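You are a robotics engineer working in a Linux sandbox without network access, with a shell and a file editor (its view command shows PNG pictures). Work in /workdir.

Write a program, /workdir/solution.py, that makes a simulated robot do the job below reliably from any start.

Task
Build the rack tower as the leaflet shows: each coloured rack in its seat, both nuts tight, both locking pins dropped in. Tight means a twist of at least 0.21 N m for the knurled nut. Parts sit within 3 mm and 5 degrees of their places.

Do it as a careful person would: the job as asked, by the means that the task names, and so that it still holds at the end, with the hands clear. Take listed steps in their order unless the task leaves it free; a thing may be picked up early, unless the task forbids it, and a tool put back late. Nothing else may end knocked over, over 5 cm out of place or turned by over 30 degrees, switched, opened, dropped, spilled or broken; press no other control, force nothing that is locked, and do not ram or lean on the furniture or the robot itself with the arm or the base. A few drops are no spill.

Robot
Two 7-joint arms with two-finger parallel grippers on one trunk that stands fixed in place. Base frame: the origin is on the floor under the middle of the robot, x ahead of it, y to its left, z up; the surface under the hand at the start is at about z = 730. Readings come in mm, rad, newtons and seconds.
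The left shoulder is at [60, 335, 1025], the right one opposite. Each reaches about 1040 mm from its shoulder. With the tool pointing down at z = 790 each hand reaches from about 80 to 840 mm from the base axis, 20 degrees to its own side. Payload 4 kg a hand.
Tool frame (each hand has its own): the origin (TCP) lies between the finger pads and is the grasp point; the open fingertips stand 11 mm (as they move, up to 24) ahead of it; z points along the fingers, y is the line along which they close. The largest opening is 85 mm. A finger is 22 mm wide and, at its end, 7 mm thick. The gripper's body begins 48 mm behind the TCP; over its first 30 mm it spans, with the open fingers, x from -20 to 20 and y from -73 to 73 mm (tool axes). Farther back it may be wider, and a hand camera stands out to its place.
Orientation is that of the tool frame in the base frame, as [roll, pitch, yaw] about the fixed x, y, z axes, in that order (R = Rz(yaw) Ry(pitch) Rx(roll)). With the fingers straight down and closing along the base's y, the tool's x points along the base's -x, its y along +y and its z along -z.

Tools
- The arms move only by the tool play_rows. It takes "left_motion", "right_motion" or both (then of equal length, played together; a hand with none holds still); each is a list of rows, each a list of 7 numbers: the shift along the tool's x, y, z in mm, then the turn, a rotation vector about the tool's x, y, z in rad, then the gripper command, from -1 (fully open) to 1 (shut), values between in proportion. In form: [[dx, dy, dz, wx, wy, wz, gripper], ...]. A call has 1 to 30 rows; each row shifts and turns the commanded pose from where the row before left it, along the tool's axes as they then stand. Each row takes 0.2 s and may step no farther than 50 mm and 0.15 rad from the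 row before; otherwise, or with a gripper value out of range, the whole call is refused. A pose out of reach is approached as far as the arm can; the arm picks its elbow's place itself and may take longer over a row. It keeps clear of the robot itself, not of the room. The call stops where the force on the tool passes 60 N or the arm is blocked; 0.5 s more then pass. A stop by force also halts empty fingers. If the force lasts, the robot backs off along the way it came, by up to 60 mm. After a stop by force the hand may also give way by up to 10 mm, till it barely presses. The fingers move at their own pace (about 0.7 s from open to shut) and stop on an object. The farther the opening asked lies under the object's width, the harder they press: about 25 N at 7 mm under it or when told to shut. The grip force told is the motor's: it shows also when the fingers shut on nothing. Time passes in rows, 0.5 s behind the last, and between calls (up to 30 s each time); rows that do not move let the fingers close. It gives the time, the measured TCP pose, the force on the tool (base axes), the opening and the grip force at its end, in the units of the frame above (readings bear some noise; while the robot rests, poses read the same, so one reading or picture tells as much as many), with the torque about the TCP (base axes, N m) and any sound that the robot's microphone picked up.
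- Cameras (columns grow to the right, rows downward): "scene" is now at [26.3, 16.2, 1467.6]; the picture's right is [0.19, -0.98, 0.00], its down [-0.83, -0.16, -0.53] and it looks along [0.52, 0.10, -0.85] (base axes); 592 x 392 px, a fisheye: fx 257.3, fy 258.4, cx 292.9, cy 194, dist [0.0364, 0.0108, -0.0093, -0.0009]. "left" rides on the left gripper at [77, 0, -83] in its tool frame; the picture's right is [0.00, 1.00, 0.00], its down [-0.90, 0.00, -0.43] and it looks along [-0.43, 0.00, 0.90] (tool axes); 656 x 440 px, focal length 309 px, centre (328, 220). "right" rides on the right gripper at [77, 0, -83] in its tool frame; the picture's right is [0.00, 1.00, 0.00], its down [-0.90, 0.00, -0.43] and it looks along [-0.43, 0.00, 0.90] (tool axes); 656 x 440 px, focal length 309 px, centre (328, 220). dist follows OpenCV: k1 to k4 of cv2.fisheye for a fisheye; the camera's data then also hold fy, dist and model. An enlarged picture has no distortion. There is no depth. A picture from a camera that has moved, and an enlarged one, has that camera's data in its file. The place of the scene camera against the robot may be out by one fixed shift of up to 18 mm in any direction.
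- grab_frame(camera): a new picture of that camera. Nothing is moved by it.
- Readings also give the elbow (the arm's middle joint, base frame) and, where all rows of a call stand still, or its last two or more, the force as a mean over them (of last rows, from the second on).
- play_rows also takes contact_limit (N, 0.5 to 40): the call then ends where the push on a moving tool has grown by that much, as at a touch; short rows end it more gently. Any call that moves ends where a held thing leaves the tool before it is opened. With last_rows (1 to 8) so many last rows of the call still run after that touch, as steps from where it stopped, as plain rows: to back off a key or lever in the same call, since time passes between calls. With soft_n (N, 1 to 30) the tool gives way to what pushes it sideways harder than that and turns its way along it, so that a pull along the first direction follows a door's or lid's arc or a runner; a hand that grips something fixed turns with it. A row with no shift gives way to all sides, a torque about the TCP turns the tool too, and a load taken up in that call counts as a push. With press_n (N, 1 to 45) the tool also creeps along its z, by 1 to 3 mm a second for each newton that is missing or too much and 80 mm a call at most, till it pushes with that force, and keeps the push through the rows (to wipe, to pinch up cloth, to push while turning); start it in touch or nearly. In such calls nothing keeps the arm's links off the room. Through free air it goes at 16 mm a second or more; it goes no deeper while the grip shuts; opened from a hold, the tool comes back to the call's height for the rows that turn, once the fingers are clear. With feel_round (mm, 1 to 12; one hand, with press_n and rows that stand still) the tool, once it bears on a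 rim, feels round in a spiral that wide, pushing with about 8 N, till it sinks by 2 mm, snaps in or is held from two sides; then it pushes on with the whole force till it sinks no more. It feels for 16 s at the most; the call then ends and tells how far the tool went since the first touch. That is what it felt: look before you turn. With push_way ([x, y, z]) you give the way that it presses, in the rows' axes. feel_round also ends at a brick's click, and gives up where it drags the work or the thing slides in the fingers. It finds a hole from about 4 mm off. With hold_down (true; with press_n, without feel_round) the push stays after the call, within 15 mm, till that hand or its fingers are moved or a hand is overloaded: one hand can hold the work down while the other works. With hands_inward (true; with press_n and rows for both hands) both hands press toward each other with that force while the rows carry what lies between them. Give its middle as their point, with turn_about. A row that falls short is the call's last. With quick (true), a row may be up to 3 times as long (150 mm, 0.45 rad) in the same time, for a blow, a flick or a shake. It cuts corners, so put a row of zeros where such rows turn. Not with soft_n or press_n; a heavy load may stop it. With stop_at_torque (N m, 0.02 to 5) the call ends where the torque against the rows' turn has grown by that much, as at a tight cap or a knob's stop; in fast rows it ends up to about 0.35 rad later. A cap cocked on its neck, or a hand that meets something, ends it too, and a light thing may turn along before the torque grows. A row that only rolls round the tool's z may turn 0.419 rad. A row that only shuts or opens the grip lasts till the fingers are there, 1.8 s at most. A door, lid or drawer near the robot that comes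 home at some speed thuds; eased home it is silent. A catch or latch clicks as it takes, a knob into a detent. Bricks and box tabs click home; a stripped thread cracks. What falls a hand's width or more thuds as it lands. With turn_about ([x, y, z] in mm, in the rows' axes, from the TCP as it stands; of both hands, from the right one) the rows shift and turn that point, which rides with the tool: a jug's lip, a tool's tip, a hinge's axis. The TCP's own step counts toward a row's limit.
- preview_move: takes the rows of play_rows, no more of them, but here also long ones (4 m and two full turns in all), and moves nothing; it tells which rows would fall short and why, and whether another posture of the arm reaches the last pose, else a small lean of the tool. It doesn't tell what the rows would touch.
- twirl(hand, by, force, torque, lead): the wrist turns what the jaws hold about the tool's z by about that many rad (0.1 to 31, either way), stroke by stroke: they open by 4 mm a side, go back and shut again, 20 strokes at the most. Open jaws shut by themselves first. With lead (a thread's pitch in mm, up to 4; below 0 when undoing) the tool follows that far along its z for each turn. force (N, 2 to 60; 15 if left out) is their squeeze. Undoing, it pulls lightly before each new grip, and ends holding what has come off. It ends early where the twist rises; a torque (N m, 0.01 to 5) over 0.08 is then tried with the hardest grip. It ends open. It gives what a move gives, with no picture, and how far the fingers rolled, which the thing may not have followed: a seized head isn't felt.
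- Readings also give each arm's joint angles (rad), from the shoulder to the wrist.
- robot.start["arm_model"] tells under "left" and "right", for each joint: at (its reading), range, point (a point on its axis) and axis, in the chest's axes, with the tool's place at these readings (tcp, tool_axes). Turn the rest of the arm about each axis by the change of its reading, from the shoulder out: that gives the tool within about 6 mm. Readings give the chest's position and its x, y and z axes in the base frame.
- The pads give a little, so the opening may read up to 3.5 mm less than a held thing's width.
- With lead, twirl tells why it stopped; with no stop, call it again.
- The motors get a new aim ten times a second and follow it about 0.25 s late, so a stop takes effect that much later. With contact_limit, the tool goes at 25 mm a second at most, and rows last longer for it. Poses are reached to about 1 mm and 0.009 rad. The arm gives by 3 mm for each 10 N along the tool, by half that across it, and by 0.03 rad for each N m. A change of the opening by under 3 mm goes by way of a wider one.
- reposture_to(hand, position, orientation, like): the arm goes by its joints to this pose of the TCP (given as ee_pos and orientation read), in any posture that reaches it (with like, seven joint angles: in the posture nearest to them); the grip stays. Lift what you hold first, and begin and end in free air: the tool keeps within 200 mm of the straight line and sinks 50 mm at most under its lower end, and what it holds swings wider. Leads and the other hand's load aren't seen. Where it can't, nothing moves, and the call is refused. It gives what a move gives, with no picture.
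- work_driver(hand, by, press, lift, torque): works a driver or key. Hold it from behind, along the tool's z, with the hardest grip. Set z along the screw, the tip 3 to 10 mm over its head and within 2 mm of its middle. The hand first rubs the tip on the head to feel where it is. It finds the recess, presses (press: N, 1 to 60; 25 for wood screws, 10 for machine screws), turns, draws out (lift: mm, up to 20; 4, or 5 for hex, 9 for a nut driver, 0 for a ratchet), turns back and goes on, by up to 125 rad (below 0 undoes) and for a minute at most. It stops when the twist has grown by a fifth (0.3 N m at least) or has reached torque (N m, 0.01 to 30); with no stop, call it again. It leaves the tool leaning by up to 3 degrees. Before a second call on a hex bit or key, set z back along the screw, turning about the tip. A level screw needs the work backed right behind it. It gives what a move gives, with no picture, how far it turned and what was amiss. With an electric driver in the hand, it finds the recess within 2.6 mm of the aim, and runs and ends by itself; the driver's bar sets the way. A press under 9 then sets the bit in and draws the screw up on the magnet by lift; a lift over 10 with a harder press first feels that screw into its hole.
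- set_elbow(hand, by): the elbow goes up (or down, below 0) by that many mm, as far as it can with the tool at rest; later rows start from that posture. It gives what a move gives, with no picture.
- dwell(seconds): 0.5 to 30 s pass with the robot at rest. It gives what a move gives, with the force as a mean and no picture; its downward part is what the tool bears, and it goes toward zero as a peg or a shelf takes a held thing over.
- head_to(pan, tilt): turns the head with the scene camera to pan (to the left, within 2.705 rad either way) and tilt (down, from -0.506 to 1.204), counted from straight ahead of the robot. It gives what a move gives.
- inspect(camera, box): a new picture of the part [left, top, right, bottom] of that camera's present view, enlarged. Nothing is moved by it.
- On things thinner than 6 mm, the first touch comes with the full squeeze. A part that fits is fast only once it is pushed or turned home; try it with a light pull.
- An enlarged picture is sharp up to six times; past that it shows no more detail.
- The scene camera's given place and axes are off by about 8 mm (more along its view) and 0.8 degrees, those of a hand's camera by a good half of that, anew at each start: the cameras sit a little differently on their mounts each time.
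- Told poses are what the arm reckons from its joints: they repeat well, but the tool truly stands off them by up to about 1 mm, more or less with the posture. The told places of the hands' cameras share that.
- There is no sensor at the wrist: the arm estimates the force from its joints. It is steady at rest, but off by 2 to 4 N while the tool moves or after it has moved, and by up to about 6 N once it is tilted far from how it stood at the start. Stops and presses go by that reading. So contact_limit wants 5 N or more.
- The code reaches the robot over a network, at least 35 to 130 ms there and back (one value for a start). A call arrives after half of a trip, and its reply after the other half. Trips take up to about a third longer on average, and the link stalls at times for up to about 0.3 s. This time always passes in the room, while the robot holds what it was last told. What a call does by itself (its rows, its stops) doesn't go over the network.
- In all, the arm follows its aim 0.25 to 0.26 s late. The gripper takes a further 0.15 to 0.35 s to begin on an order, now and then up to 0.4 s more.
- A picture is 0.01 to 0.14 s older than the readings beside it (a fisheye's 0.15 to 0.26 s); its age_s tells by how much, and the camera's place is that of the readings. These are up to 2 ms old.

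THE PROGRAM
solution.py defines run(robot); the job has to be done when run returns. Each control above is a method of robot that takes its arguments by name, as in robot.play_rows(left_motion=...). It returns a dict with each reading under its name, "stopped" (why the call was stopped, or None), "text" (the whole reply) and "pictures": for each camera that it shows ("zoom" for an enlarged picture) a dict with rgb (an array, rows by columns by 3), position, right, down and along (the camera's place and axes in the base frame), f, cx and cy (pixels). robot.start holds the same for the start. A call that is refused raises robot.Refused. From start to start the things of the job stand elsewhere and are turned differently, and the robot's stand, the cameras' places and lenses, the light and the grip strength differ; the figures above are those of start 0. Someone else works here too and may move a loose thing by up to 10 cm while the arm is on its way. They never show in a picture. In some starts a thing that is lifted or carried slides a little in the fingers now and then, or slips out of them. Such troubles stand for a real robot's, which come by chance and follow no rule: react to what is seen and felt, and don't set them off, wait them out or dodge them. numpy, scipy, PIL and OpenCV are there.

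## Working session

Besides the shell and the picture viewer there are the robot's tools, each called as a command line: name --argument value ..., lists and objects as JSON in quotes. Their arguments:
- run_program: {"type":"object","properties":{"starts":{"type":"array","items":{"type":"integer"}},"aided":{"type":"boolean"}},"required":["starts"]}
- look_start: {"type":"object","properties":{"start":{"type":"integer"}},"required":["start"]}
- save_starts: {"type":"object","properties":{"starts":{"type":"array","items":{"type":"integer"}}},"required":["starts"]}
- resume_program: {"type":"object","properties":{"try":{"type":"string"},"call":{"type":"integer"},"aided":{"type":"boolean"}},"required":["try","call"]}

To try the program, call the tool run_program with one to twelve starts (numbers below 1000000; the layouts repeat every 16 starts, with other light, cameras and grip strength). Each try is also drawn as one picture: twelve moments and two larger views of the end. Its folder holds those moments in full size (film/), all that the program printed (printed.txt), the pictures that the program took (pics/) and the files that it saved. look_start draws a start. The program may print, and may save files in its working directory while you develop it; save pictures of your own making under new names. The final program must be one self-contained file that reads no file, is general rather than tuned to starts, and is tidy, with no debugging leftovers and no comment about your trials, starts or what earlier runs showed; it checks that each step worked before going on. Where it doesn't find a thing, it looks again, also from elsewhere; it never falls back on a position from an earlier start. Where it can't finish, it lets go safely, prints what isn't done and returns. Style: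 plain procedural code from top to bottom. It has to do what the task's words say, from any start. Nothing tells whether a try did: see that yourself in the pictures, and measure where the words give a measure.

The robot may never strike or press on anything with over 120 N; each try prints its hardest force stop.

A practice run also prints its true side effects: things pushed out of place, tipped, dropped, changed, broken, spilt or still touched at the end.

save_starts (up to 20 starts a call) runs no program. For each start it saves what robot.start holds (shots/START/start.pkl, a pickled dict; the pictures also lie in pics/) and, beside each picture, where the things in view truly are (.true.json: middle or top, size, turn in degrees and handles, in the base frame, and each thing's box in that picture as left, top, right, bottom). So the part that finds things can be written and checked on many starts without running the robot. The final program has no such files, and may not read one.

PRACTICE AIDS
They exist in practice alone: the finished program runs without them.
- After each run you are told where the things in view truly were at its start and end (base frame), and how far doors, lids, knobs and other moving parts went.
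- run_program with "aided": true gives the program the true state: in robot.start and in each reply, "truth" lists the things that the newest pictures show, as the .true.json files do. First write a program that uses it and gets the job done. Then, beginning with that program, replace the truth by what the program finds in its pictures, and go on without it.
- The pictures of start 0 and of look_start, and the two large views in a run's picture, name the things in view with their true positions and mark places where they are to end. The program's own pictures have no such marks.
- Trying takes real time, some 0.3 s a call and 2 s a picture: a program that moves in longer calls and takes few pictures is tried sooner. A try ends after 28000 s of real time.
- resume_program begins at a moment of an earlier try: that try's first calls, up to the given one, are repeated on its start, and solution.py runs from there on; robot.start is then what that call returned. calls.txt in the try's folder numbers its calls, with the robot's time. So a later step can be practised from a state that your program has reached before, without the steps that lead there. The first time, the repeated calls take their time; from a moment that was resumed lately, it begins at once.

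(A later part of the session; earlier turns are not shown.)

```bash
cd /workdir && cat src/e_find*
```

```text
# ------------------------------------------------------------------ finding things

AREA, CELL = np.array([[200, -620], [1040, 740]]), 2.0
PAINTS = ("dark", "bright", "red")
UPRIGHT = np.eye(4)
COLOURS = {"red": (1, 0.44, 0.54), "yellow": (1, 0.92, 0.52), "green": (0.44, 1, 0.75), "blue": (0.34, 0.55, 1),
           "pink": (0.99, 0.63, 0.92), "white": (0.9, 0.95, 1)}

# How each kind of thing may lie: its pose on a surface, those surfaces above the table, the heights at
# which its outline is sought, and the turns to try. Without surfaces, it lies so only after a fall.
LIES = {
    "base": [(UPRIGHT, (MAT - 12, MAT, MAT + 12), (16,), range(-45, 46, 3))],
    "leaflet": [(turn("y", rad(30)), (0,), (8, 48, 88), range(-30, 31, 2))],
    "shelf": [(UPRIGHT, (0, MAT, RESTS), (8,), range(0, 360, 3))],
    "top plate": [(UPRIGHT, (0, MAT, RESTS), (8,), range(0, 360, 3))],
    "rack": [(UPRIGHT, (0, MAT), (24, 40), range(0, 180, 10)),
             (shift(-22, 0, 26.3) @ turn("y", np.pi / 2), (), (48,), range(0, 360, 10)),
             (shift(0, 22, 40.8) @ turn("x", np.pi / 2), (), (80,), range(0, 360, 10)),
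             (shift(0, 0, 43.5) @ turn("x", np.pi), (), (40,), range(0, 180, 10))],
    "spacer": [(UPRIGHT, (0, MAT), (16, 40), (0,)),
               (shift(-21, 0, 10.15) @ turn("y", np.pi / 2), (0, MAT), (8,), range(0, 180, 15))],
    "nut": [(UPRIGHT, (0, MAT), (16,), (0,)),
            (shift(-11.5, 0, 15) @ turn("y", np.pi / 2), (0, MAT), (16,), range(0, 180, 15))],
    "pin": [(shift(-169, 0, 2.5) @ turn("y", rad(88.2)), (0, MAT), (8,), range(0, 360, 3))]}


def open_part(view):
    """The part of a picture that the gripper doesn't cover."""
    if "open" not in view:
        height, width = view["rgb"].shape[:2]
        u, v = np.meshgrid(np.arange(2, width, 4), np.arange(2, height, 4))
        rays = np.dstack([(np.dstack([u, v]) - view["centre"]) / view["f"], np.ones(u.shape)]).reshape(-1, 3)
        covered = hidden(place_of(view["camera"], 300 * rays), view["camera"][:3, 3], solids_at([view["gripper"]]))
        free = cv2.erode(1 - covered.reshape(u.shape).astype(np.float32), np.ones((5, 5)), borderValue=0)
        view["open"] = cv2.resize(free, (width, height))
    return view["open"]


def plan_maps(views, z, area):
    """A level plane as the views show it: the direction of its edges (two maps), and each of the PAINTS."""
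    size = tuple(int(n) for n in (area[1] - area[0]) / CELL)
    total, seen = np.zeros(size[::-1] + (5,), np.float32), np.zeros(size[::-1], np.float32)
    plane = np.array([[CELL, 0, area[0, 0]], [0, CELL, area[0, 1]], [0, 0, z], [0, 0, 1]])
    for view in views:
        lens = np.array([[view["f"], 0, view["centre"][0]], [0, view["f"], view["centre"][1]], [0, 0, 1]])
        warp = lens @ inv(view["camera"])[:3] @ plane
        weight, tone = (cv2.warpPerspective(image, warp, size, flags=cv2.INTER_LINEAR | cv2.WARP_INVERSE_MAP)
                        for image in (open_part(view), view["tone"]))
        x, y = np.arange(size[0]), np.arange(size[1])[:, None]
        depth = warp[2, 0] * x + warp[2, 1] * y + warp[2, 2]
        weight *= (depth > 60) * np.minimum(1, (view["camera"][2, 3] - z) / np.maximum(depth, 1))
        left, top, width, height = cv2.boundingRect((weight > 0).astype(np.uint8))
        if min(width, height) < 5:
            continue
        window = np.s_[top:top + height, left:left + width]
        tone, weight = tone[window], weight[window]
        gx, gy = cv2.Sobel(tone, cv2.CV_32F, 1, 0, scale=1 / 8), cv2.Sobel(tone, cv2.CV_32F, 0, 1, scale=1 / 8)
        xx, yy, xy = (np.einsum("ijk,ijk->ij", a, b) for a, b in ((gx, gx), (gy, gy), (gx, gy)))
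        red, green, blue = cv2.split(tone)
        light = np.maximum(np.maximum(red, green), blue)
        around = cv2.morphologyEx(cv2.blur(light, (3, 3)), cv2.MORPH_CLOSE, np.ones((19, 19)))
        energy = xx + yy + 0.3
        coloured = (light - np.minimum(np.minimum(red, green), blue) - 2.5) / 2.5
        knobbly = cv2.blur((xx + yy) / energy, (5, 5)) * np.clip(light / 4 - 2, 0, 1) * 1.5
        paints = [2.2 * (1 - light / (around + 1)), np.maximum(coloured, knobbly),
                  2.5 * (red - np.maximum(green, blue)) / (red + 1)]
        maps = cv2.merge([(xx - yy) / energy, 2 * xy / energy] + [np.clip(paint, 0, 1) for paint in paints])
        total[window] += maps * weight[..., None]
        seen[window] += weight
    return cv2.GaussianBlur(total / (seen[..., None] + 0.3), (0, 0), 0.8)


def stencil(model, pose, height):
    """What a model at the origin would show in the plan maps of a height."""
    edges = outline(model, place_of(inv(pose), (0, 0, 5000)))
    points, ways = place_of(pose, edges[:, :3]), edges[:, 3:] @ pose[:3, :3].T
    reach = int(norm(points[:, :2], axis=1).max() / CELL) + 5
    maps = np.zeros((2 * reach + 1, 2 * reach + 1, 5), np.float32)
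    keep = (np.abs(points[:, 2] - height) < 7) & (np.abs(ways[:, 2]) < 0.9)
    if model["paint"] == "bright":
        keep &= edges[:, 2] < 30
    double = 2 * np.arctan2(ways[keep, 1], ways[keep, 0])
    columns, rows = (np.rint(points[keep, :2] / CELL).astype(int) + reach).T
    np.add.at(maps[..., :2], (rows, columns), -np.column_stack([np.cos(double), np.sin(double)]) / max(keep.sum(), 1))
    if model["paint"]:
        x, y = np.meshgrid(*[np.arange(-reach, reach + 1) * CELL] * 2)
        gap = distances(np.column_stack([x.ravel(), y.ravel(), np.full(x.size, height)]),
                        solids_at([(model["solids"], pose)])).reshape(x.shape)
        inside, ring = gap < 0.6, (gap > 2) & (gap < 8)
        maps[..., 2 + PAINTS.index(model["paint"])] = inside / inside.sum() - ring / ring.sum()
    return maps


def candidates(kind, views, area, count, maps, ground=None):
    """The likeliest poses of a kind of thing in an area; maps keeps the plan maps for the next kind.

    With ground, a height map of the area, the thing may have fallen onto anything there.
    """
    model, found = MODELS[kind], []
    for lie, surfaces, heights, yaws in LIES[kind]:
        levels = dict.fromkeys(TABLE_Z + np.array(surfaces, int), 1)
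        if ground is not None:
            nearby = cv2.dilate(ground, np.ones((int(np.ptp(model["skin"], axis=0).max() / CELL),) * 2))
            levels = {z: (ground < z + 13) & (nearby > z - 5)
                      for z in range(TABLE_Z, min(int(ground.max()), TABLE_Z + 176) + 5, MAT)}
        for z, height in product(levels, heights):
            if z + height not in maps:
                maps[z + height] = cv2.split(plan_maps(views, z + height, area))
        best, chosen = {}, {}
        for yaw in yaws if levels else ():
            stencils = [cv2.split(stencil(model, turn("z", rad(yaw)) @ lie, height)) for height in heights]
            for z, allowed in levels.items():
                score = allowed * sum(cv2.filter2D(plan, -1, kernel, borderType=cv2.BORDER_CONSTANT)
                                      for height, kernels in zip(heights, stencils)
                                      for plan, kernel in zip(maps[z + height], kernels) if kernel.any()) / len(heights)
                chosen[z] = np.where(score > best.get(z, -1), yaw, chosen.get(z, 0))
                best[z] = np.maximum(score, best.get(z, -1))
        if best:
            level, score = np.argmax(list(best.values()), 0), np.max(list(best.values()), 0)
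            peaks = np.argwhere((score == cv2.dilate(score, np.ones((9, 9)))) & (score > 0.1))
            for row, column in peaks[np.argsort(-score[tuple(peaks.T)])[:count]]:
                z = list(best)[level[row, column]]
                pose = shift(*(area[0] + CELL * np.array([column, row])), z) @ turn("z", rad(chosen[z][row, column]))
                found.append((score[row, column], pose @ lie))
    return sorted(found, key=lambda entry: -entry[0])


def around(pose, reach):
    return pose[:2, 3] + np.array([[-reach], [reach]])


def base_in(view, guess):
    """The base as one view shows it by its told camera, which may be well out, and its support."""
    model, alone = MODELS["base"], [dict(view, camera=view["told"])]
    fits = [fit(model, pose, alone, [], (8, 8, 12, 0.015, 0.015, 0.03), (6, 4, 3, 2, 1.5))
            for _, pose in candidates("base", alone, around(guess, 170), 3, {})
            if apart(pose, guess)[0] < 45]
    return max([(support(model, pose, alone, [])[0], pose) for pose in fits], key=lambda f: f[0], default=(0, guess))


def showing(views, point, count):
    """The nearest views that have a point in their open part."""
    def shows(view):
        uv = project(view, np.array([point]))
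        return in_picture(view, uv)[0] and sample(open_part(view), uv)[0] > 0.5
    return sorted(filter(shows, views), key=lambda view: norm(view["camera"][:3, 3] - point))[:count]


def find_base(views):
    for _, guess in candidates("base", views, AREA, 6, {}):
        for view in showing(views, guess[:3, 3], 4):
            share, pose = base_in(view, guess)
            if share > 0.6:
                return shift(*pose[:2, 3], TABLE_Z + MAT) @ turn("z", yaw_of(pose))
    return None


def calibrate(views, base):
    """Fit the base and the open pads to all views, and so for each hand the error of its arm and its camera's mount."""
    model = MODELS["base"]
    singles = [(view, *base_in(view, base)) for view in showing(views, base[:3, 3], 20)]
    views = [view for view, share, _ in singles if share > 0.5]
    if min(sum(view["hand"] == hand for view in views) for hand in HANDS) < 3:
        return None
    matches = [match_edges(model, pose, dict(view, camera=view["told"]), [], 1.5)
               for view, share, pose in singles if share > 0.5]
    sigma = np.r_[15, 15, 0.02, 1e-4, 1e-4, 0.05, [0.8, 0.8, 0.5, 5, 5, 8, 0.01, 0.01, 0.01] * 2,
                  [0.4, 0.4, 0.4, 0.001, 0.001, 0.001] * len(views)]

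    def errors(x):
        return {hand: (shift(*own[:3]), small(own[3:])) for hand, own in zip(HANDS, x[6:24].reshape(2, 9))}

    def relation(x):
        """The base in each camera's frame, then the tool."""
        of = errors(x)
        mounted = [view["told"] @ of[view["hand"]][1] for view in views]
        return ([inv(of[view["hand"]][0] @ camera @ small(own)) @ base @ small(x[:6])
                 for view, camera, own in zip(views, mounted, x[24:].reshape(-1, 6))]
                + [inv(camera) @ view["tool"] for view, camera in zip(views, mounted)])

    x = np.zeros(len(sigma))
    for noise in (20, 5, 1.5, 0.9, 0.6, 0.4, 0.3):
        if noise < 1:
            matches = [match_edges(each, pose, dict(view, camera=UPRIGHT, gripper=(OPEN_PADS["solids"], tool)), [], 3 * noise)
                       for each, pose, view, tool in zip([model] * len(views) + [OPEN_PADS] * len(views), relation(x),
                                                         views * 2, relation(x)[len(views):] * 2)]
        x = solve(matches, relation, x, sigma, noise)
    return base @ small(x[:6]), errors(x)


def tone_at(points, views, others):
    """The usual colour of points in the views, as square roots."""
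    tones = [np.zeros((0, 3))]
    for view in views:
        uv = project(view, points)
        seen = in_picture(view, uv) & ~hidden(points, view["camera"][:3, 3], solids_at([view["gripper"]] + others))
        if seen.any():
            tones.append(sample(view["tone"], uv[seen]))
    tones = np.vstack(tones)
    return np.median(tones, axis=0) if len(tones) else np.ones(3)


def tone_of(model, pose, views, others):
    points = model["skin"][::max(1, len(model["skin"]) // 150)]
    points = points + 0.15 * (model["middle"] - points) * (model["paint"] is not None)
    return tone_at(place_of(pose, points), views, others)


def likeness(tones, name):
    """By how much tones are nearer to one of the COLOURS than to all the rest."""
    hues = tones / tones.max(-1, keepdims=True)
    gaps = {other: norm(hues - np.float32(colour), axis=-1) for other, colour in COLOURS.items()}
    return np.min([gap for other, gap in gaps.items() if other != name], axis=0) - gaps[name]


def at_rest(model, pose, others):
    """The pose that a thing at that place would sink to, on the table and on what is low enough to bear it."""
    axes, middles, half, is_round = solids_at(others)
    heights = place_of(pose, model["skin"])[:, 2]
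    low = middles[:, 2] + (np.abs(axes[:, 2]) * half).sum(1) < heights.min() + max(0.45 * np.ptp(heights), 18)
    low[0] = True
    ground = axes[low], middles[low], half[low], is_round[low]
    for _ in range(2):
        middle = place_of(pose, model["middle"])
        points = place_of(pose, model["skin"])
        points = points[points[:, 2] < points[:, 2].min() + 25]
        gaps = points[:, 2] - heights_over(points[:, :2], ground, TABLE_Z)
        z, by_x, by_y = linprog((1, 0, 0), -np.column_stack([np.ones(len(points)), (points - middle)[:, :2]]), gaps,
                                bounds=[(None, None), (-0.3, 0.3), (-0.3, 0.3)]).x
        pose = frame(middle) @ small((0, 0, z, by_y, -by_x, 0)) @ frame(-middle) @ pose
    return pose


def settled(model, pose, views, others, reaches):
    """A thing's pose fitted in plan; on flat ground its height and tilt are taken from that."""
    rest = at_rest(model, pose, others)
    sunk = norm(place_of(rest, model["skin"]) - place_of(pose, model["skin"]), axis=1).max()
    if abs(np.sin(2 * lean_of(rest))) < 0.08 and sunk < 5.5:
        return fit(model, rest, views, others, (4, 4, 0.02, 2e-4, 2e-4, 0.08), reaches)
    return fit(model, shift(z=max(TABLE_Z - place_of(pose, model["skin"])[:, 2].min(), 0)) @ pose, views, others,
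               (4, 4, 0.1, 0.004, 0.004, 0.08), reaches)


def collar_down(pose, views, others):
    """A nut's pose with its brass collar at the end where the views show it."""
    collar, head = MODELS["nut"]["solids"][:, None]
    poses = pose, pose @ shift(z=23) @ turn("x", np.pi)
    tones = [tone_at(place_of(each, surface(collar, 3)), views, others + [(head, each)]) for each in poses]
    warmth = [(tone[0] - tone[2]) / tone.max() for tone in tones]
    return poses[int(warmth[1] > max(warmth[0], 0.05))]


def best_fit(model, starts, views, others, sigma, reaches):
    """The best supported of the fits from several poses, and its support."""
    fits = [fit(model, start, views, others, sigma, reaches) for start in starts]
    return max(((pose, support(model, pose, views, others)[0]) for pose in fits), key=lambda entry: entry[1])


def refine(kind, pose, views, others):
    """Fit a thing from a rough pose. Gives the pose and its support."""
    model = MODELS[kind]
    views = showing(views, place_of(pose, model["middle"] * (1, 1, 0.3 if kind in ("leaflet", "pin") else 1)), 6)

    if kind == "leaflet":
        return best_fit(model, [pose], views, others, (6, 6, 0.1, 0.005, 0.005, 0.1), (6, 4, 3, 2, 1.5))
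    if kind == "pin" and lean_of(pose) < 0.8:
        leans = [(a, b) for a in np.arange(-3, 4) * 0.06 for b in np.arange(-3, 4) * 0.06 if np.hypot(a, b) < 0.2]
        starts = [pose @ small((0, 0, 0, a, b, 0)) for a, b in leans]
        return best_fit(model, starts, views, others, (3, 3, 1, 0.03, 0.03, 0.01), (6, 4, 2, 1.5))
    sigma = (5, 5, 1.5, 0.04, 0.04, 0.1)
    best = best_fit(model, [pose, at_rest(model, pose, others)], views, others, sigma, (6, 4, 3, 2, 1.5))
    pitch = {"rack": 9, "shelf": 6, "top plate": 6}.get(kind, 3)
    spins = {"rack": (-0.15, 0.15), "shelf": (np.pi,), "top plate": (np.pi,)}.get(kind, ())
    for _ in range(3):
        heading = turn("z", yaw_of(best[0]))
        steps = [shift(*place_of(heading, (pitch * i, pitch * j, 0))) @ best[0]
                 for i, j in ((0, 0), (1, 0), (-1, 0), (0, 1), (0, -1))]
        steps += [best[0] @ turn("z", spin) for spin in spins]
        again = best_fit(model, [at_rest(model, step, others) for step in steps], views, others, sigma, (4, 3, 2, 1.5))
        if again[1] < best[1] + 0.01:
            break
        best = again
    pose = collar_down(best[0], views, others) if kind == "nut" else best[0]
    return settled(model, pose, views, others, (2, 1.5)), best[1]


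def colour_patches(view, colour):
    """Where a view suits the coloured faces of a rack, and where the white tubes between them; each from -1 to 1."""
    paint = np.clip(likeness(view["tone"], colour) / 0.1, -1, 1)
    whole = cv2.morphologyEx(paint, cv2.MORPH_CLOSE, np.ones((15, 15)))
    return np.dstack([0.7 * whole + 0.3 * paint, 1.1 * whole - 0.4 * paint]) * open_part(view)[..., None]


def rack_by_colour(colour, views, others):
    """The rough pose, at any slant, in which a rack covers the patches of its colour best; or None."""
    patches = [colour_patches(view, colour) for view in views]

    def painted(points, blur):
        return np.array([sample(cv2.GaussianBlur(patch, (0, 0), blur), project(view, points))
                         for view, patch in zip(views, patches)])

    (x0, y0), (x1, y1) = AREA
    spots = np.mgrid[x0:x1:10, y0:y1:10, TABLE_Z + 20:TABLE_Z + 230:10].reshape(3, -1, 21).transpose(1, 2, 0)
    scores, spots = (painted(spots, 12) - 0.7 * painted(spots, 45))[..., 0].sum(0).ravel(), spots.reshape(-1, 3)
    top = np.argsort(-scores)[:1500]
    top = top[distances(spots[top], solids_at(others)) > 10]
    views = showing(views, spots[top[0]], 5) if len(top) else []
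    if len(views) < 2:
        return None
    patches, eyes = [colour_patches(view, colour) for view in views], np.array([view["camera"][:3, 3] for view in views])
    face = np.array(list(product(BOTH, *[np.linspace(-0.85, 0.85, 7)] * 2)))
    faces, half = np.vstack([np.roll(face, axis, 1) for axis in range(3)]), np.array([26.3, 40.8, 22])
    tubes = (faces[:, 2] > 0.1) & (faces[:, 2] < 0.7)
    faces[faces[:, 2] > 0.1, :2] *= 0.85
    random = np.random.default_rng(0)
    tries = np.hstack([np.tile(spots[top[0]], (300, 1)), random.normal(size=(300, 4))])
    for spread in 0.75 ** np.arange(10):
        tries[:, 3:] /= norm(tries[:, 3:], axis=1, keepdims=True)
        tries = np.repeat(tries, 10, 0) + spread * random.normal(0, [9] * 3 + [0.15] * 4, (3000, 7))
        axes = Rotation.from_quat(tries[:, 3:]).as_matrix()
        paint = painted(faces * half @ axes.swapaxes(1, 2) + tries[:, None, :3], 2 + 2 * spread)
        paint = np.where(tubes, paint[..., 1], paint[..., 0]).reshape(len(views), -1, 3, 2, 49).mean(4)
        sights = eyes - tries[:, None, :3]
        areas = np.maximum((sights @ axes / half / norm(sights, axis=2, keepdims=True) ** 3)[..., None] * BOTH, 0)
        scores = np.einsum("vtas,tvas->t", paint, areas)
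        tries = tries[np.argsort(-scores)[:300]]
    if scores.max() < 0.45 * areas[scores.argmax()].sum() or distances(tries[:1, :3], solids_at(others))[0] < 12:
        return None
    return frame(tries[0, :3], Rotation.from_quat(tries[0, 3:]).as_matrix()) @ frame(-MODELS["rack"]["middle"])


def fallen_rack(colour, views, others):
    """A rack that may lie any way up, as (kind, pose, support), or None."""
    model, pose = MODELS["rack"], rack_by_colour(colour, views, others)
    if pose is None:
        return None
    fitted, share = refine("rack", pose, views, others)
    middle = frame(model["middle"])
    distance, angle = apart(fitted @ middle, pose @ middle)
    if distance > 7 or angle > 0.2:
        fitted, share = pose, support(model, pose, showing(views, pose[:3, 3], 6), others)[0]
    return ("rack", fitted, share) if share > 0.25 else None


def clashes(kind, pose, others):
    """Whether a thing would lie in or under the others."""
    skin = MODELS[kind]["skin"]
    points = place_of(pose, skin[::max(1, len(skin) // 100)])
    return (heights_over(points[:, :2], solids_at(others), TABLE_Z) > points[:, 2] + 2).mean() > 0.2


def plausible(kind, pose, views, others, colours):
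    """Whether a fitted thing lies on something and has the colour of its kind, a rack one of the given colours."""
    model = MODELS[kind]
    views = showing(views, place_of(pose, model["middle"]), 6)
    points = place_of(pose, model["skin"])
    if kind != "leaflet" and (points[:, 2] - heights_over(points[:, :2], solids_at(others), TABLE_Z)).min() > 6:
        return False
    if kind == "pin":
        return likeness(tone_at(place_of(pose, circle(0, 0, 169, 3, 12)[:, :3]), views, others), "red") > -0.05
    tone = tone_of(model, pose, views, others)
    if kind == "rack":
        return max(likeness(tone, colour) for colour in colours) > -0.08
    if kind in ("shelf", "top plate"):
        return (likeness(tone, "blue") > 0) == (kind == "top plate")
    return kind == "leaflet" or tone.max() < 11


def doubtful(kind, pose):
    """A rack that isn't upright shows few edges, or any that are near its caps."""
    return kind == "rack" and lean_of(pose) > 0.8


def find_things(wanted, colours, views, others, area=AREA, fallen=False):
    """Find up to the wanted number of each kind; the first of the others is the board. Gives (kind, pose, support)."""
    found, maps, wanted, ground = [], {}, dict(wanted), None
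    if fallen:
        ground = relief(others)[0][tuple(slice(low, low + int(size / CELL))
                                         for low, size in zip(cells(area[0]), area[1] - area[0]))].T.copy()
    for group in (("leaflet",), ("top plate", "shelf"), ("rack",), ("nut", "spacer"), ("pin",)):
        guesses = [(score, kind, pose) for kind in group if wanted.get(kind)
                   for score, pose in candidates(kind, views, area, 8 + 3 * wanted[kind], maps, ground)]
        fits = []
        for _, kind, pose in sorted(guesses, key=lambda guess: -guess[0]):
            firm = [(k, p) for k, p, share in fits
                    if share > (0.8 if MODELS[k]["paint"] == "dark" else 0.68) and not doubtful(k, p)]
            taken = others[1:] + [(MODELS[k]["solids"], p) for k, p in firm]
            if (sum(k == kind for k, _ in firm) < wanted[kind] + (len(guesses) > 30)
                    and not clashes(kind, shift(z=8 * fallen) @ pose, taken)
                    and (kind != "rack" or plausible(kind, shift(z=-8) @ pose, views, others, colours))):
                pose, share = refine(kind, pose, views, others)
                if share > 0.4 and plausible(kind, pose, views, others, colours):
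                    fits.append((kind, pose, share))
        for kind, pose, share in sorted(fits, key=lambda entry: 0.25 * doubtful(*entry[:2]) - entry[2]):
            if wanted[kind] and not clashes(kind, pose, others):
                wanted[kind] -= 1
                others = others + [(MODELS[kind]["solids"], pose)]
                found.append((kind, pose, share))
    return found
```

```bash
cd /workdir && cat src/f_plan* src/g_move*
```

```text
# ------------------------------------------------------------------ room to move

FIELD = np.array([[-200, -1000], [1300, 1000]])
MARGINS = (2, 6, 12, 26)
LIFT, HOVER, RELEASE = 35, 70, 10


def cells(points):
    index = np.rint((points[..., :2] - FIELD[0]) / CELL).astype(int)
    return np.clip(index, 0, ((FIELD[1] - FIELD[0]) / CELL).astype(int) - 1)


def relief(others):
    """Height maps of the table and the given solids, one widened by each of the MARGINS."""
    heights = np.full(cells(FIELD[1]) + 1, TABLE_Z, np.float32)
    for solids, pose in others:
        for row in solids:
            corners = cells(place_of(pose, surface([np.r_[row[:6], 0]], 1000)))
            window = tuple(slice(low, high + 1) for low, high in zip(corners.min(0), corners.max(0)))
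            spots = np.mgrid[window].reshape(2, -1).T * CELL + FIELD[0]
            patch = heights_over(spots, solids_at([(row[None], pose)]), TABLE_Z)
            heights[window] = np.maximum(heights[window], patch.reshape(heights[window].shape))
    return [cv2.dilate(heights, cv2.getStructuringElement(cv2.MORPH_ELLIPSE, (margin + 1, margin + 1)))
            for margin in MARGINS]


def clearance(poses, points, heights):
    """For each pose, how far the points that ride with it stay above a height map."""
    poses = np.asarray(poses, np.float32)
    world = points.astype(np.float32) @ poses[:, :3, :3].swapaxes(1, 2) + poses[:, None, :3, 3]
    index = cells(world)
    return (world[..., 2] - heights[index[..., 0], index[..., 1]]).min(1)


@cache
def gripper_skin(*openings):
    """Points on the fingers at these openings, and points on the rest of the gripper."""
    fingers = [gripper_solids(opening)[1:FINGER_SOLIDS] for opening in openings]
    solids = gripper_solids(openings[0])
    return (np.vstack([surface(each[[0, 1, 8, 9]], 6) for each in fingers] + [surface(fingers[0], 12)]),
            surface(np.vstack([solids[:1], solids[FINGER_SOLIDS:]]), 12))


def raised(tool, rise):
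    """A tool pose moved upward along its finger pads."""
    up = np.array([0, 0, 1]) - tool[2, 1] * tool[:3, 1]
    return frame(rise * up / (norm(up) + 1e-9)) @ tool


def tool_costs(hand, tools, openings, rises, maps):
    """What it costs a hand to come down by the rises onto each tool pose; infinite where it can't."""
    lean = np.arccos(np.clip(-tools[:, 2, 2], -1, 1))
    cost = np.where((lean < rad(75)) & (np.abs(tools[:, 2, 1]) < 0.65), 0.5 * lean ** 2 + tools[:, 2, 1] ** 2, np.inf)
    above = np.array([raised(tool, rise) for tool, rise in zip(tools, np.broadcast_to(rises, len(tools)))])
    for poses in (tools, above):
        keep = np.isfinite(cost)
        if keep.any():
            cost[keep] += postures(hand, poses[keep])[1] / 2
    fingers, body = gripper_skin(*openings)
    for poses, points, heights, gap, price in (
            (tools, fingers, maps[0], -0.8, np.inf), (tools, body, maps[1], 5, np.inf),
            (above, fingers, maps[0], 0.8, np.inf), (above, body, maps[1], 5, np.inf),
            (tools, fingers, maps[0], 0.8, 1), (tools, fingers, maps[1], 0.8, 0.5),
            (tools, body, maps[2], 10, 0.5), (tools, body, maps[0], 45, 0.2)):
        keep = np.flatnonzero(np.isfinite(cost))
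        if len(keep):
            cost[keep[clearance(poses[keep], points, heights) < gap]] += price
    return cost


# ------------------------------------------------------------------ grips and plans

ROUGH = 2


def grips(cost, width, gap, bearings, leans, low, inset=10.0, offsets=(0,), rolls=(0,), axes=UPRIGHT):
    """Tool poses in a part's frame, with the fingertips down to the height low and inset past what they hold.

    A grip that costs ROUGH or more serves only to bring the part to a better place.
    """
    tip, found = finger_tip(width), []
    for bearing, lean, offset, roll in product(rad(bearings), rad(leans), offsets, rad(rolls)):
        across = np.sign(lean) * (11 - inset)
        height = low + inset * np.cos(lean) + (11 + abs(across)) * abs(np.sin(lean))
        pose = (axes @ turn("z", bearing) @ pointing((offset, 0, height), 0, lean) @ turn("x", roll)
                @ shift(-across, 0, inset - tip))
        found.append({"cost": cost + abs(offset) / 50 + 3 * abs(roll), "pose": pose, "width": width,
                      "opening": min(width + 2 * gap, 85)})
    return found


def tipped(height, axis, degrees):
    """The axes of a part that is tipped about a point of its own axis."""
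    return shift(z=height) @ turn(axis, rad(degrees))


GRIPS = {
    "rack": (grips(0, 53, 11, [90], [0, 12, -12, 25, -25], 7, offsets=(0, 10, -10))
             + grips(1, 53, 5, [90], [0, 15, -15, 35, -35], 8, offsets=(0, 11, -11, 24, -24))
             + grips(1.5, 53, 7, [90], [0, 15, -15], 13, offsets=(0, 11, -11))
             + grips(2, 53, 16, [90], [0, 15, -15, 30, -30], 13, rolls=(10, -10))
             + grips(2, 53, 16, [90], [0, 15, -15, 30, -30], 18, rolls=(19, -19))
             + grips(2, 72, 7, [0], [0, 20, -20, 45, -45], 25)
             + [grip for degrees in (45, -45, 135, -135)
                for grip in grips(2.5, 53, 10, [90], [0], -10, axes=tipped(19, "x", degrees))]),
    "shelf": (grips(0, 5, 11, [0, 180], [0, 15, -15, 30, -30], 12)
              + grips(2, 5, 14, [0, 180], [0, 20, -20], 18, rolls=(12, -12, 24, -24))),
    "top plate": (grips(0, 10, 11, [90, -90], [0, 15, -15, 30, -30], 17)
                  + grips(2, 10, 12, [90, -90], [0, 20, -20], 21, rolls=(12, -12, 24, -24))),
    "spacer": (grips(0, 20, 11, [0], [0, 15, 25, 55], 14)
               + grips(0.4, 20, 10, [0], [55], 10, inset=5.4)
               + grips(0.7, 20, 10, [0], [68], 10, inset=5.4)
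               + grips(1.2, 20, 5, [0], [0, 25, 55, 68], 16, inset=7)
               + grips(1.5, 20, 5, [0], [55, 68], 10, inset=5.4)
               + grips(2, 20, 8, [0], [-25, -42, -55, -68], 10, inset=5.4)
               + grips(2.5, 20, 5, [0], [0], -4, inset=4, offsets=(0, 14), axes=tipped(21, "y", 90))
               + grips(2, SPACER, 9, [0], [0, 20, -20, 35, -35], -7.5, inset=5, axes=tipped(21, "x", 90))
               + grips(2.5, SPACER, 5, [0], [0], -2, offsets=(9, -9), axes=tipped(21, "x", 90))),
    "nut": (grips(0, 30, 10, [0], [0], 5) + grips(1, 30, 5, [0], [0], 8)
            + grips(2, 30, 8, [0], [20, -20, 35, -35, 50, -50], 3, inset=7)
            + grips(2.5, 30, 5, [0], [0, 20, -20], 9, inset=5)
            + grips(2.5, 30, 5, [0], [0], -5, inset=5, offsets=(0, 7, -7), axes=tipped(11.5, "y", 90))
            + grips(2.5, 30, 8, [0], [45, -45], -10, inset=5, axes=tipped(11.5, "y", 180))),
    "pin": (grips(0, 15, 10, [0], [0, 12, 24], 162) + grips(1, 15, 8, [0], [55, 68], 161.5, inset=4.4)
            + grips(2, 15, 8, [0, 180], [0, 20, 35], -5.5, inset=4, axes=tipped(169, "y", 90))
            + grips(2.2, 5, 7, [0], [0, 20, -20], -4, inset=4, offsets=(0, 45, -45), axes=tipped(95, "y", 90))
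            + grips(3, 5, 5, [0], [0, 15, -15], -2.2, inset=2, offsets=(0, 45, -45, 80), axes=tipped(95, "y", 90)))}

SPINS = [turn("z", angle) for angle in rad(np.arange(0, 360, 15))]
SYMMETRIES = {"rack": SPINS[::12], "shelf": SPINS[:1], "top plate": SPINS[:1], "nut": SPINS, "pin": SPINS,
              "spacer": SPINS + [shift(z=SPACER) @ turn("x", np.pi) @ spin for spin in SPINS]}


def takings(kind, pose, maps, failed=()):
    """Every hand and grip that can take a thing, with the turn of its pose that suits it; the cheapest first.

    Tool poses like those that have failed, each given with its hand, cost more.
    """
    found, poses = [], pose @ np.array(SYMMETRIES[kind])
    for hand, grip in product(HANDS, GRIPS[kind]):
        tools = poses @ grip["pose"]
        costs = tool_costs(hand, tools, (grip["opening"], grip["width"]), LIFT, maps)
        for other, tool in failed:
            gaps = np.array([apart(tool, each) for each in tools])
            costs += (0.8 + 0.7 * (other == hand)) * np.exp(-gaps[:, 1] / 0.5) * (gaps[:, 0] < 40)
        if np.isfinite(costs.min()):
            found.append({"cost": costs.min() + grip["cost"], "hand": hand, "grip": grip, "pose": poses[costs.argmin()]})
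    return sorted(found, key=lambda taking: taking["cost"])


def best_put(hand, kind, goal, grip, maps, near=None):
    """The cost of putting a held thing at a goal, and its pose when it is let go."""
    shorts = np.repeat(goal["shorts"], len(SYMMETRIES[kind]))
    poses = np.array([shift(z=short) @ goal["pose"] @ same for short in goal["shorts"] for same in SYMMETRIES[kind]])
    tools = poses @ grip["pose"]
    costs = tool_costs(hand, tools, (grip["width"] + RELEASE, grip["width"]), goal["rise"] - shorts, maps) + shorts / 20
    if near is not None:
        costs += [0.1 * apart(near, tool)[1] for tool in tools]
    return costs.min(), poses[costs.argmin()]


def best_move(kind, options, goal, maps, bound=np.inf):
    """The best of the ways to take a thing that also bring it to the goal, or None."""
    best = None
    for option in options:
        if option["cost"] < bound and not (goal["seat"] and option["grip"]["cost"] >= ROUGH):
            cost = option["cost"] + best_put(option["hand"], kind, goal, option["grip"], maps)[0]
            if cost < bound:
                bound, best = cost, dict(option, cost=cost, goal=goal)
    return best


def free_spots(kind, lie, yaws, base, maps):
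    """Goals on the mat, with room around them, where a thing can lie for a while; the handiest first."""
    places = [(x, y, yaw) for x in range(MAT_X[0] + 27, MAT_X[1], 25) for y in range(-375, 376, 25)
              for yaw in range(0, max(yaws) + 1, 45)]
    poses = base @ np.array([shift(x, y) @ turn("z", rad(yaw)) for x, y, yaw in places])
    sole = place_of(lie, MODELS[kind]["skin"][::3]) * (1, 1, 0)
    free = (clearance(poses, sole, maps[2]) > -1) & (clearance(poses, sole, 2 * base[2, 3] - maps[0]) > -1)
    bother = (np.abs(poses[:, 1, 3] - 0.3 * base[1, 3]) + 2 * np.abs(poses[:, 0, 3] - 450)
              + 200 * (clearance(poses, sole, maps[3]) < -10))
    spots = []
    for pose in poses[free][bother[free].argsort()]:
        if len(spots) < 30 and all(np.dot(apart(pose, other), (1 / 80, 1)) > 0.7 for other in spots):
            spots.append(pose)
    return [{"pose": pose @ lie, "rise": LIFT, "shorts": [0, 2, 4], "seat": False} for pose in spots]


def plan_move(kind, pose, goal, base, maps, failed, later=None):
    """How to bring a thing toward its goal: straight there, or else first to a free spot. None if neither works.

    With later, the height maps of a later time, the thing goes to a spot that will still serve then.
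    """
    options = takings(kind, pose, maps, failed)
    best = None if later else best_move(kind, options, goal, maps)
    for lie, _, _, yaws in LIES[kind]:
        if not options or best and best["cost"] < max(5, options[0]["cost"] + 4 * (not best["goal"]["seat"])):
            break
        for spot in free_spots(kind, lie, yaws, base, later or maps):
            bound = best["cost"] - 1 if best else np.inf
            first = best_move(kind, options, spot, maps, bound)
            if first:
                second = best_move(kind, takings(kind, spot["pose"], later or maps), goal, maps, bound - first["cost"])
                cost = first["cost"] + 1 + (second["cost"] if second else 15 + 3 * lean_of(lie))
                best = dict(first, cost=cost) if cost < bound + 1 else best
                if cost < options[0]["cost"] + 3.5:
                    break
    return best


# ------------------------------------------------------------------ the leaflet's steps

LEVELS = (("blue", "red"), ("yellow", "green"), ("white", "pink"))
COVERS = (("shelf", SHELF), ("shelf", SHELF), ("top plate", TOP_PLATE))


def leaflet_steps():
    """The parts in their order: kind, name, and the place in the base's frame."""
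    steps, z = [], BASE_TOP
    for colours, pocket, (cover, thickness) in zip(LEVELS, POCKETS, COVERS):
        steps += [("spacer", "spacer", (0, side * ROD_Y, z)) for side in BOTH]
        steps += [("rack", colour + " rack", (0, side * SEAT_Y, z - pocket)) for colour, side in zip(colours, BOTH)]
        steps.append((cover, cover, (0, 0, z + SPACER)))
        z += SPACER + thickness
    steps += [("nut", "nut", (0, side * ROD_Y, z)) for side in BOTH]
    return steps + [("pin", "pin", (PIN_X, side * SEAT_Y, z - 160)) for side in BOTH]


def seat_goal(kind, place, base):
    """A seat in the tower: how high a part must rise to be clear of it, and how far short it may be let go."""
    rise = {"rack": 38, "pin": 175, "nut": ROD_TOP + 8 - place[2]}.get(kind, ROD_TOP + 15 - place[2])
    return {"pose": base @ shift(*place), "rise": rise, "seat": True,
            "shorts": [0, 12, 24, 36] if kind == "spacer" else [0] if kind == "nut" else [0, 3]}


# ------------------------------------------------------------------ moving and looking

CAMERA = shift(77, 0, -83) @ turn("y", rad(-25.5))
ALOFT = 1100


def tool_of(job, hand):
    axes = Rotation.from_euler("xyz", job.now[hand + "_orientation"]).as_matrix()
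    return job.errors[hand][0] @ frame(job.now[hand + "_ee_pos"], axes)


def joints_of(job, hand):
    return np.array(job.now[hand + "_joint angles"])


def width_of(job, hand):
    return job.now[hand + "_gripper_width"]


def scene(job, without=None):
    """The solids of all that is known to stand on the table, the board first."""
    return job.fixed + [(MODELS[thing["kind"]]["solids"], thing["pose"]) for thing in job.things
                        if thing is not without and thing["state"] != "held"]


def rows_through(job, hand, poses):
    rows, start = [], tool_of(job, hand)
    for goal in poses:
        distance, angle = apart(start, goal)
        count = int(np.ceil(max(distance / 49, angle / 0.148) - 1e-3))
        way, spin = goal[:3, 3] - start[:3, 3], rotation_vector(inv(start) @ goal)
        for _ in range(count):
            row = np.r_[way @ start[:3, :3], spin] / count
            start = start @ small(row)
            rows.append([*map(float, row), 1 - 2 * job.opening[hand] / 85])
    return rows


def play(job, hand, rows, **options):
    """Play rows; gives why they were stopped, or None."""
    for first in range(0, len(rows), 30):
        job.now = job.robot.play_rows(**{hand + "_motion": rows[first:first + 30]}, **options)
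        if job.now["stopped"]:
            return job.now["stopped"]
    return None


def move(job, hand, *poses, **options):
    return play(job, hand, rows_through(job, hand, poses), **options)


def set_fingers(job, hand, opening):
    job.opening[hand] = opening
    play(job, hand, [[0.0] * 6 + [1 - 2 * opening / 85]])


def route(job, hand, goal):
    """Tool poses that follow an even turn of the joints to the goal, lifted over all that is in the way."""
    now = joints_of(job, hand)
    change = posture(hand, goal, now) - now
    error = step_of(inv(tool_at(hand, now)) @ tool_of(job, hand))

    def path(count):
        return [tool_at(hand, now + share * change) @ small((1 - share) * error) for share in np.linspace(0, 1, count + 1)]

    fine = path(20)
    poses = path(int(np.ceil(20 * max(max(np.divide(apart(a, b), (44, 0.135))) for a, b in zip(fine, fine[1:])) + 0.01)))
    points = list(gripper_skin(5 * round(max(job.opening[hand], width_of(job, hand)) / 5)))
    heights, gap = relief(scene(job))[3], 20
    if job.held and job.held["hand"] == hand:
        points.append(place_of(job.held["pose"], MODELS[job.held["thing"]["kind"]]["skin"]))
        gap += 12 * (job.held["thing"]["kind"] == "rack")
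    for _ in range(3):
        need = np.pad(np.maximum(gap - clearance(poses, np.vstack(points), heights), 0), 1)
        hump = np.minimum(np.maximum.accumulate(need)[2:], np.maximum.accumulate(need[::-1])[:1:-1])
        poses = [within_reach(hand, shift(z=rise) @ pose) if rise else pose for rise, pose in zip(hump, poses)]
    return poses + [goal]


def change_posture(job, hand, goal):
    """Go by the joints, high above everything, into the posture that a goal needs."""
    height = ALOFT + 140 * bool(job.held and job.held["thing"]["kind"] == "pin")
    tool = tool_of(job, hand)
    move(job, hand, shift(z=40) @ tool, within_reach(hand, shift(z=max(height - tool[2, 3], 40)) @ tool))
    joints = posture(hand, goal)
    while tool_at(hand, joints)[2, 3] < height and abs(joints[3]) > 0.3:
        joints[[1, 3]] -= 0.03 * np.sign(joints[[1, 3]])
    high = tool_at(hand, joints)
    if min(high[2, 3], tool_of(job, hand)[2, 3]) > height - 60:
        with suppress(job.robot.Refused):
            job.now = job.robot.reposture_to(hand=hand, position=high[:3, 3].tolist(), like=joints.tolist(),
                                             orientation=Rotation.from_matrix(high[:3, :3]).as_euler("xyz").tolist())


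def travel(job, hand, goal):
    """Bring a hand through free air to a pose. Gives whether it got there."""
    other = HANDS[hand == "left"]
    if apart(tool_of(job, other), parking(other))[0] > 30 and apart(goal, parking(hand))[0] > 0:
        park(job, other)
    changes = 0
    for _ in range(6):
        rows = rows_through(job, hand, route(job, hand, goal))
        stuck = rows and any("fall short" in key for key in job.robot.preview_move(**{hand + "_motion": rows[:30]}))
        if not stuck and play(job, hand, rows[:30]):
            return False
        distance, angle = apart(tool_of(job, hand), goal)
        if distance < 8 and angle < 0.05:
            return True
        if stuck or len(rows) <= 30 and (distance > 40 or angle > 0.2):
            if changes == 2:
                return False
            changes += 1
            change_posture(job, hand, goal)
    return False


def parking(hand):
    return pointing((330, 520 * SIDE[hand], 1120), rad(20 * SIDE[hand]))


def park(job, hand):
    return travel(job, hand, parking(hand))


def look(job, hand):
    job.now = job.robot.dwell(seconds=0.5)
    picture = job.robot.grab_frame(camera=hand)["pictures"][hand]
    return corrected(job, make_view(picture, hand, tool_of(job, hand), width_of(job, hand)))


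def corrected(job, view):
    """A view with the errors of its arm and its camera's mount taken out."""
    offset, mount = job.errors[view["hand"]]
    view.pop("open", None)
    return dict(view, camera=offset @ view["told"] @ mount)


def look_at(job, hand, target, wishes):
    """Views of a point, as near as the arm can get to each wish: swing (None: along x), lean and distance."""
    views, maps = [], relief(scene(job))
    straight = np.arctan2(*(target - shoulder(hand))[1::-1])
    job.opening[hand] = 85
    for swing, lean, distance in wishes:
        options = list(product((1, 0.6, 0.3), (0, 10, -10, 20, -20, 35), (0, 60, 120)))
        tools = []
        for share, more, farther in options:
            tool = pointing((0, 0, 0), 0 if swing is None else straight + share * rad(swing), rad(lean + more))
            tools.append(frame(target - place_of(tool @ CAMERA, (0, 0, distance + farther))) @ tool)
        costs = tool_costs(hand, np.array(tools), (85,), 0, maps[2:] + maps[3:])
        costs += [2 - 2 * share + abs(more) / 10 + farther / 40 for share, more, farther in options]
        if np.isfinite(costs.min()) and travel(job, hand, tools[costs.argmin()]):
            views.append(look(job, hand))
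    return views
```

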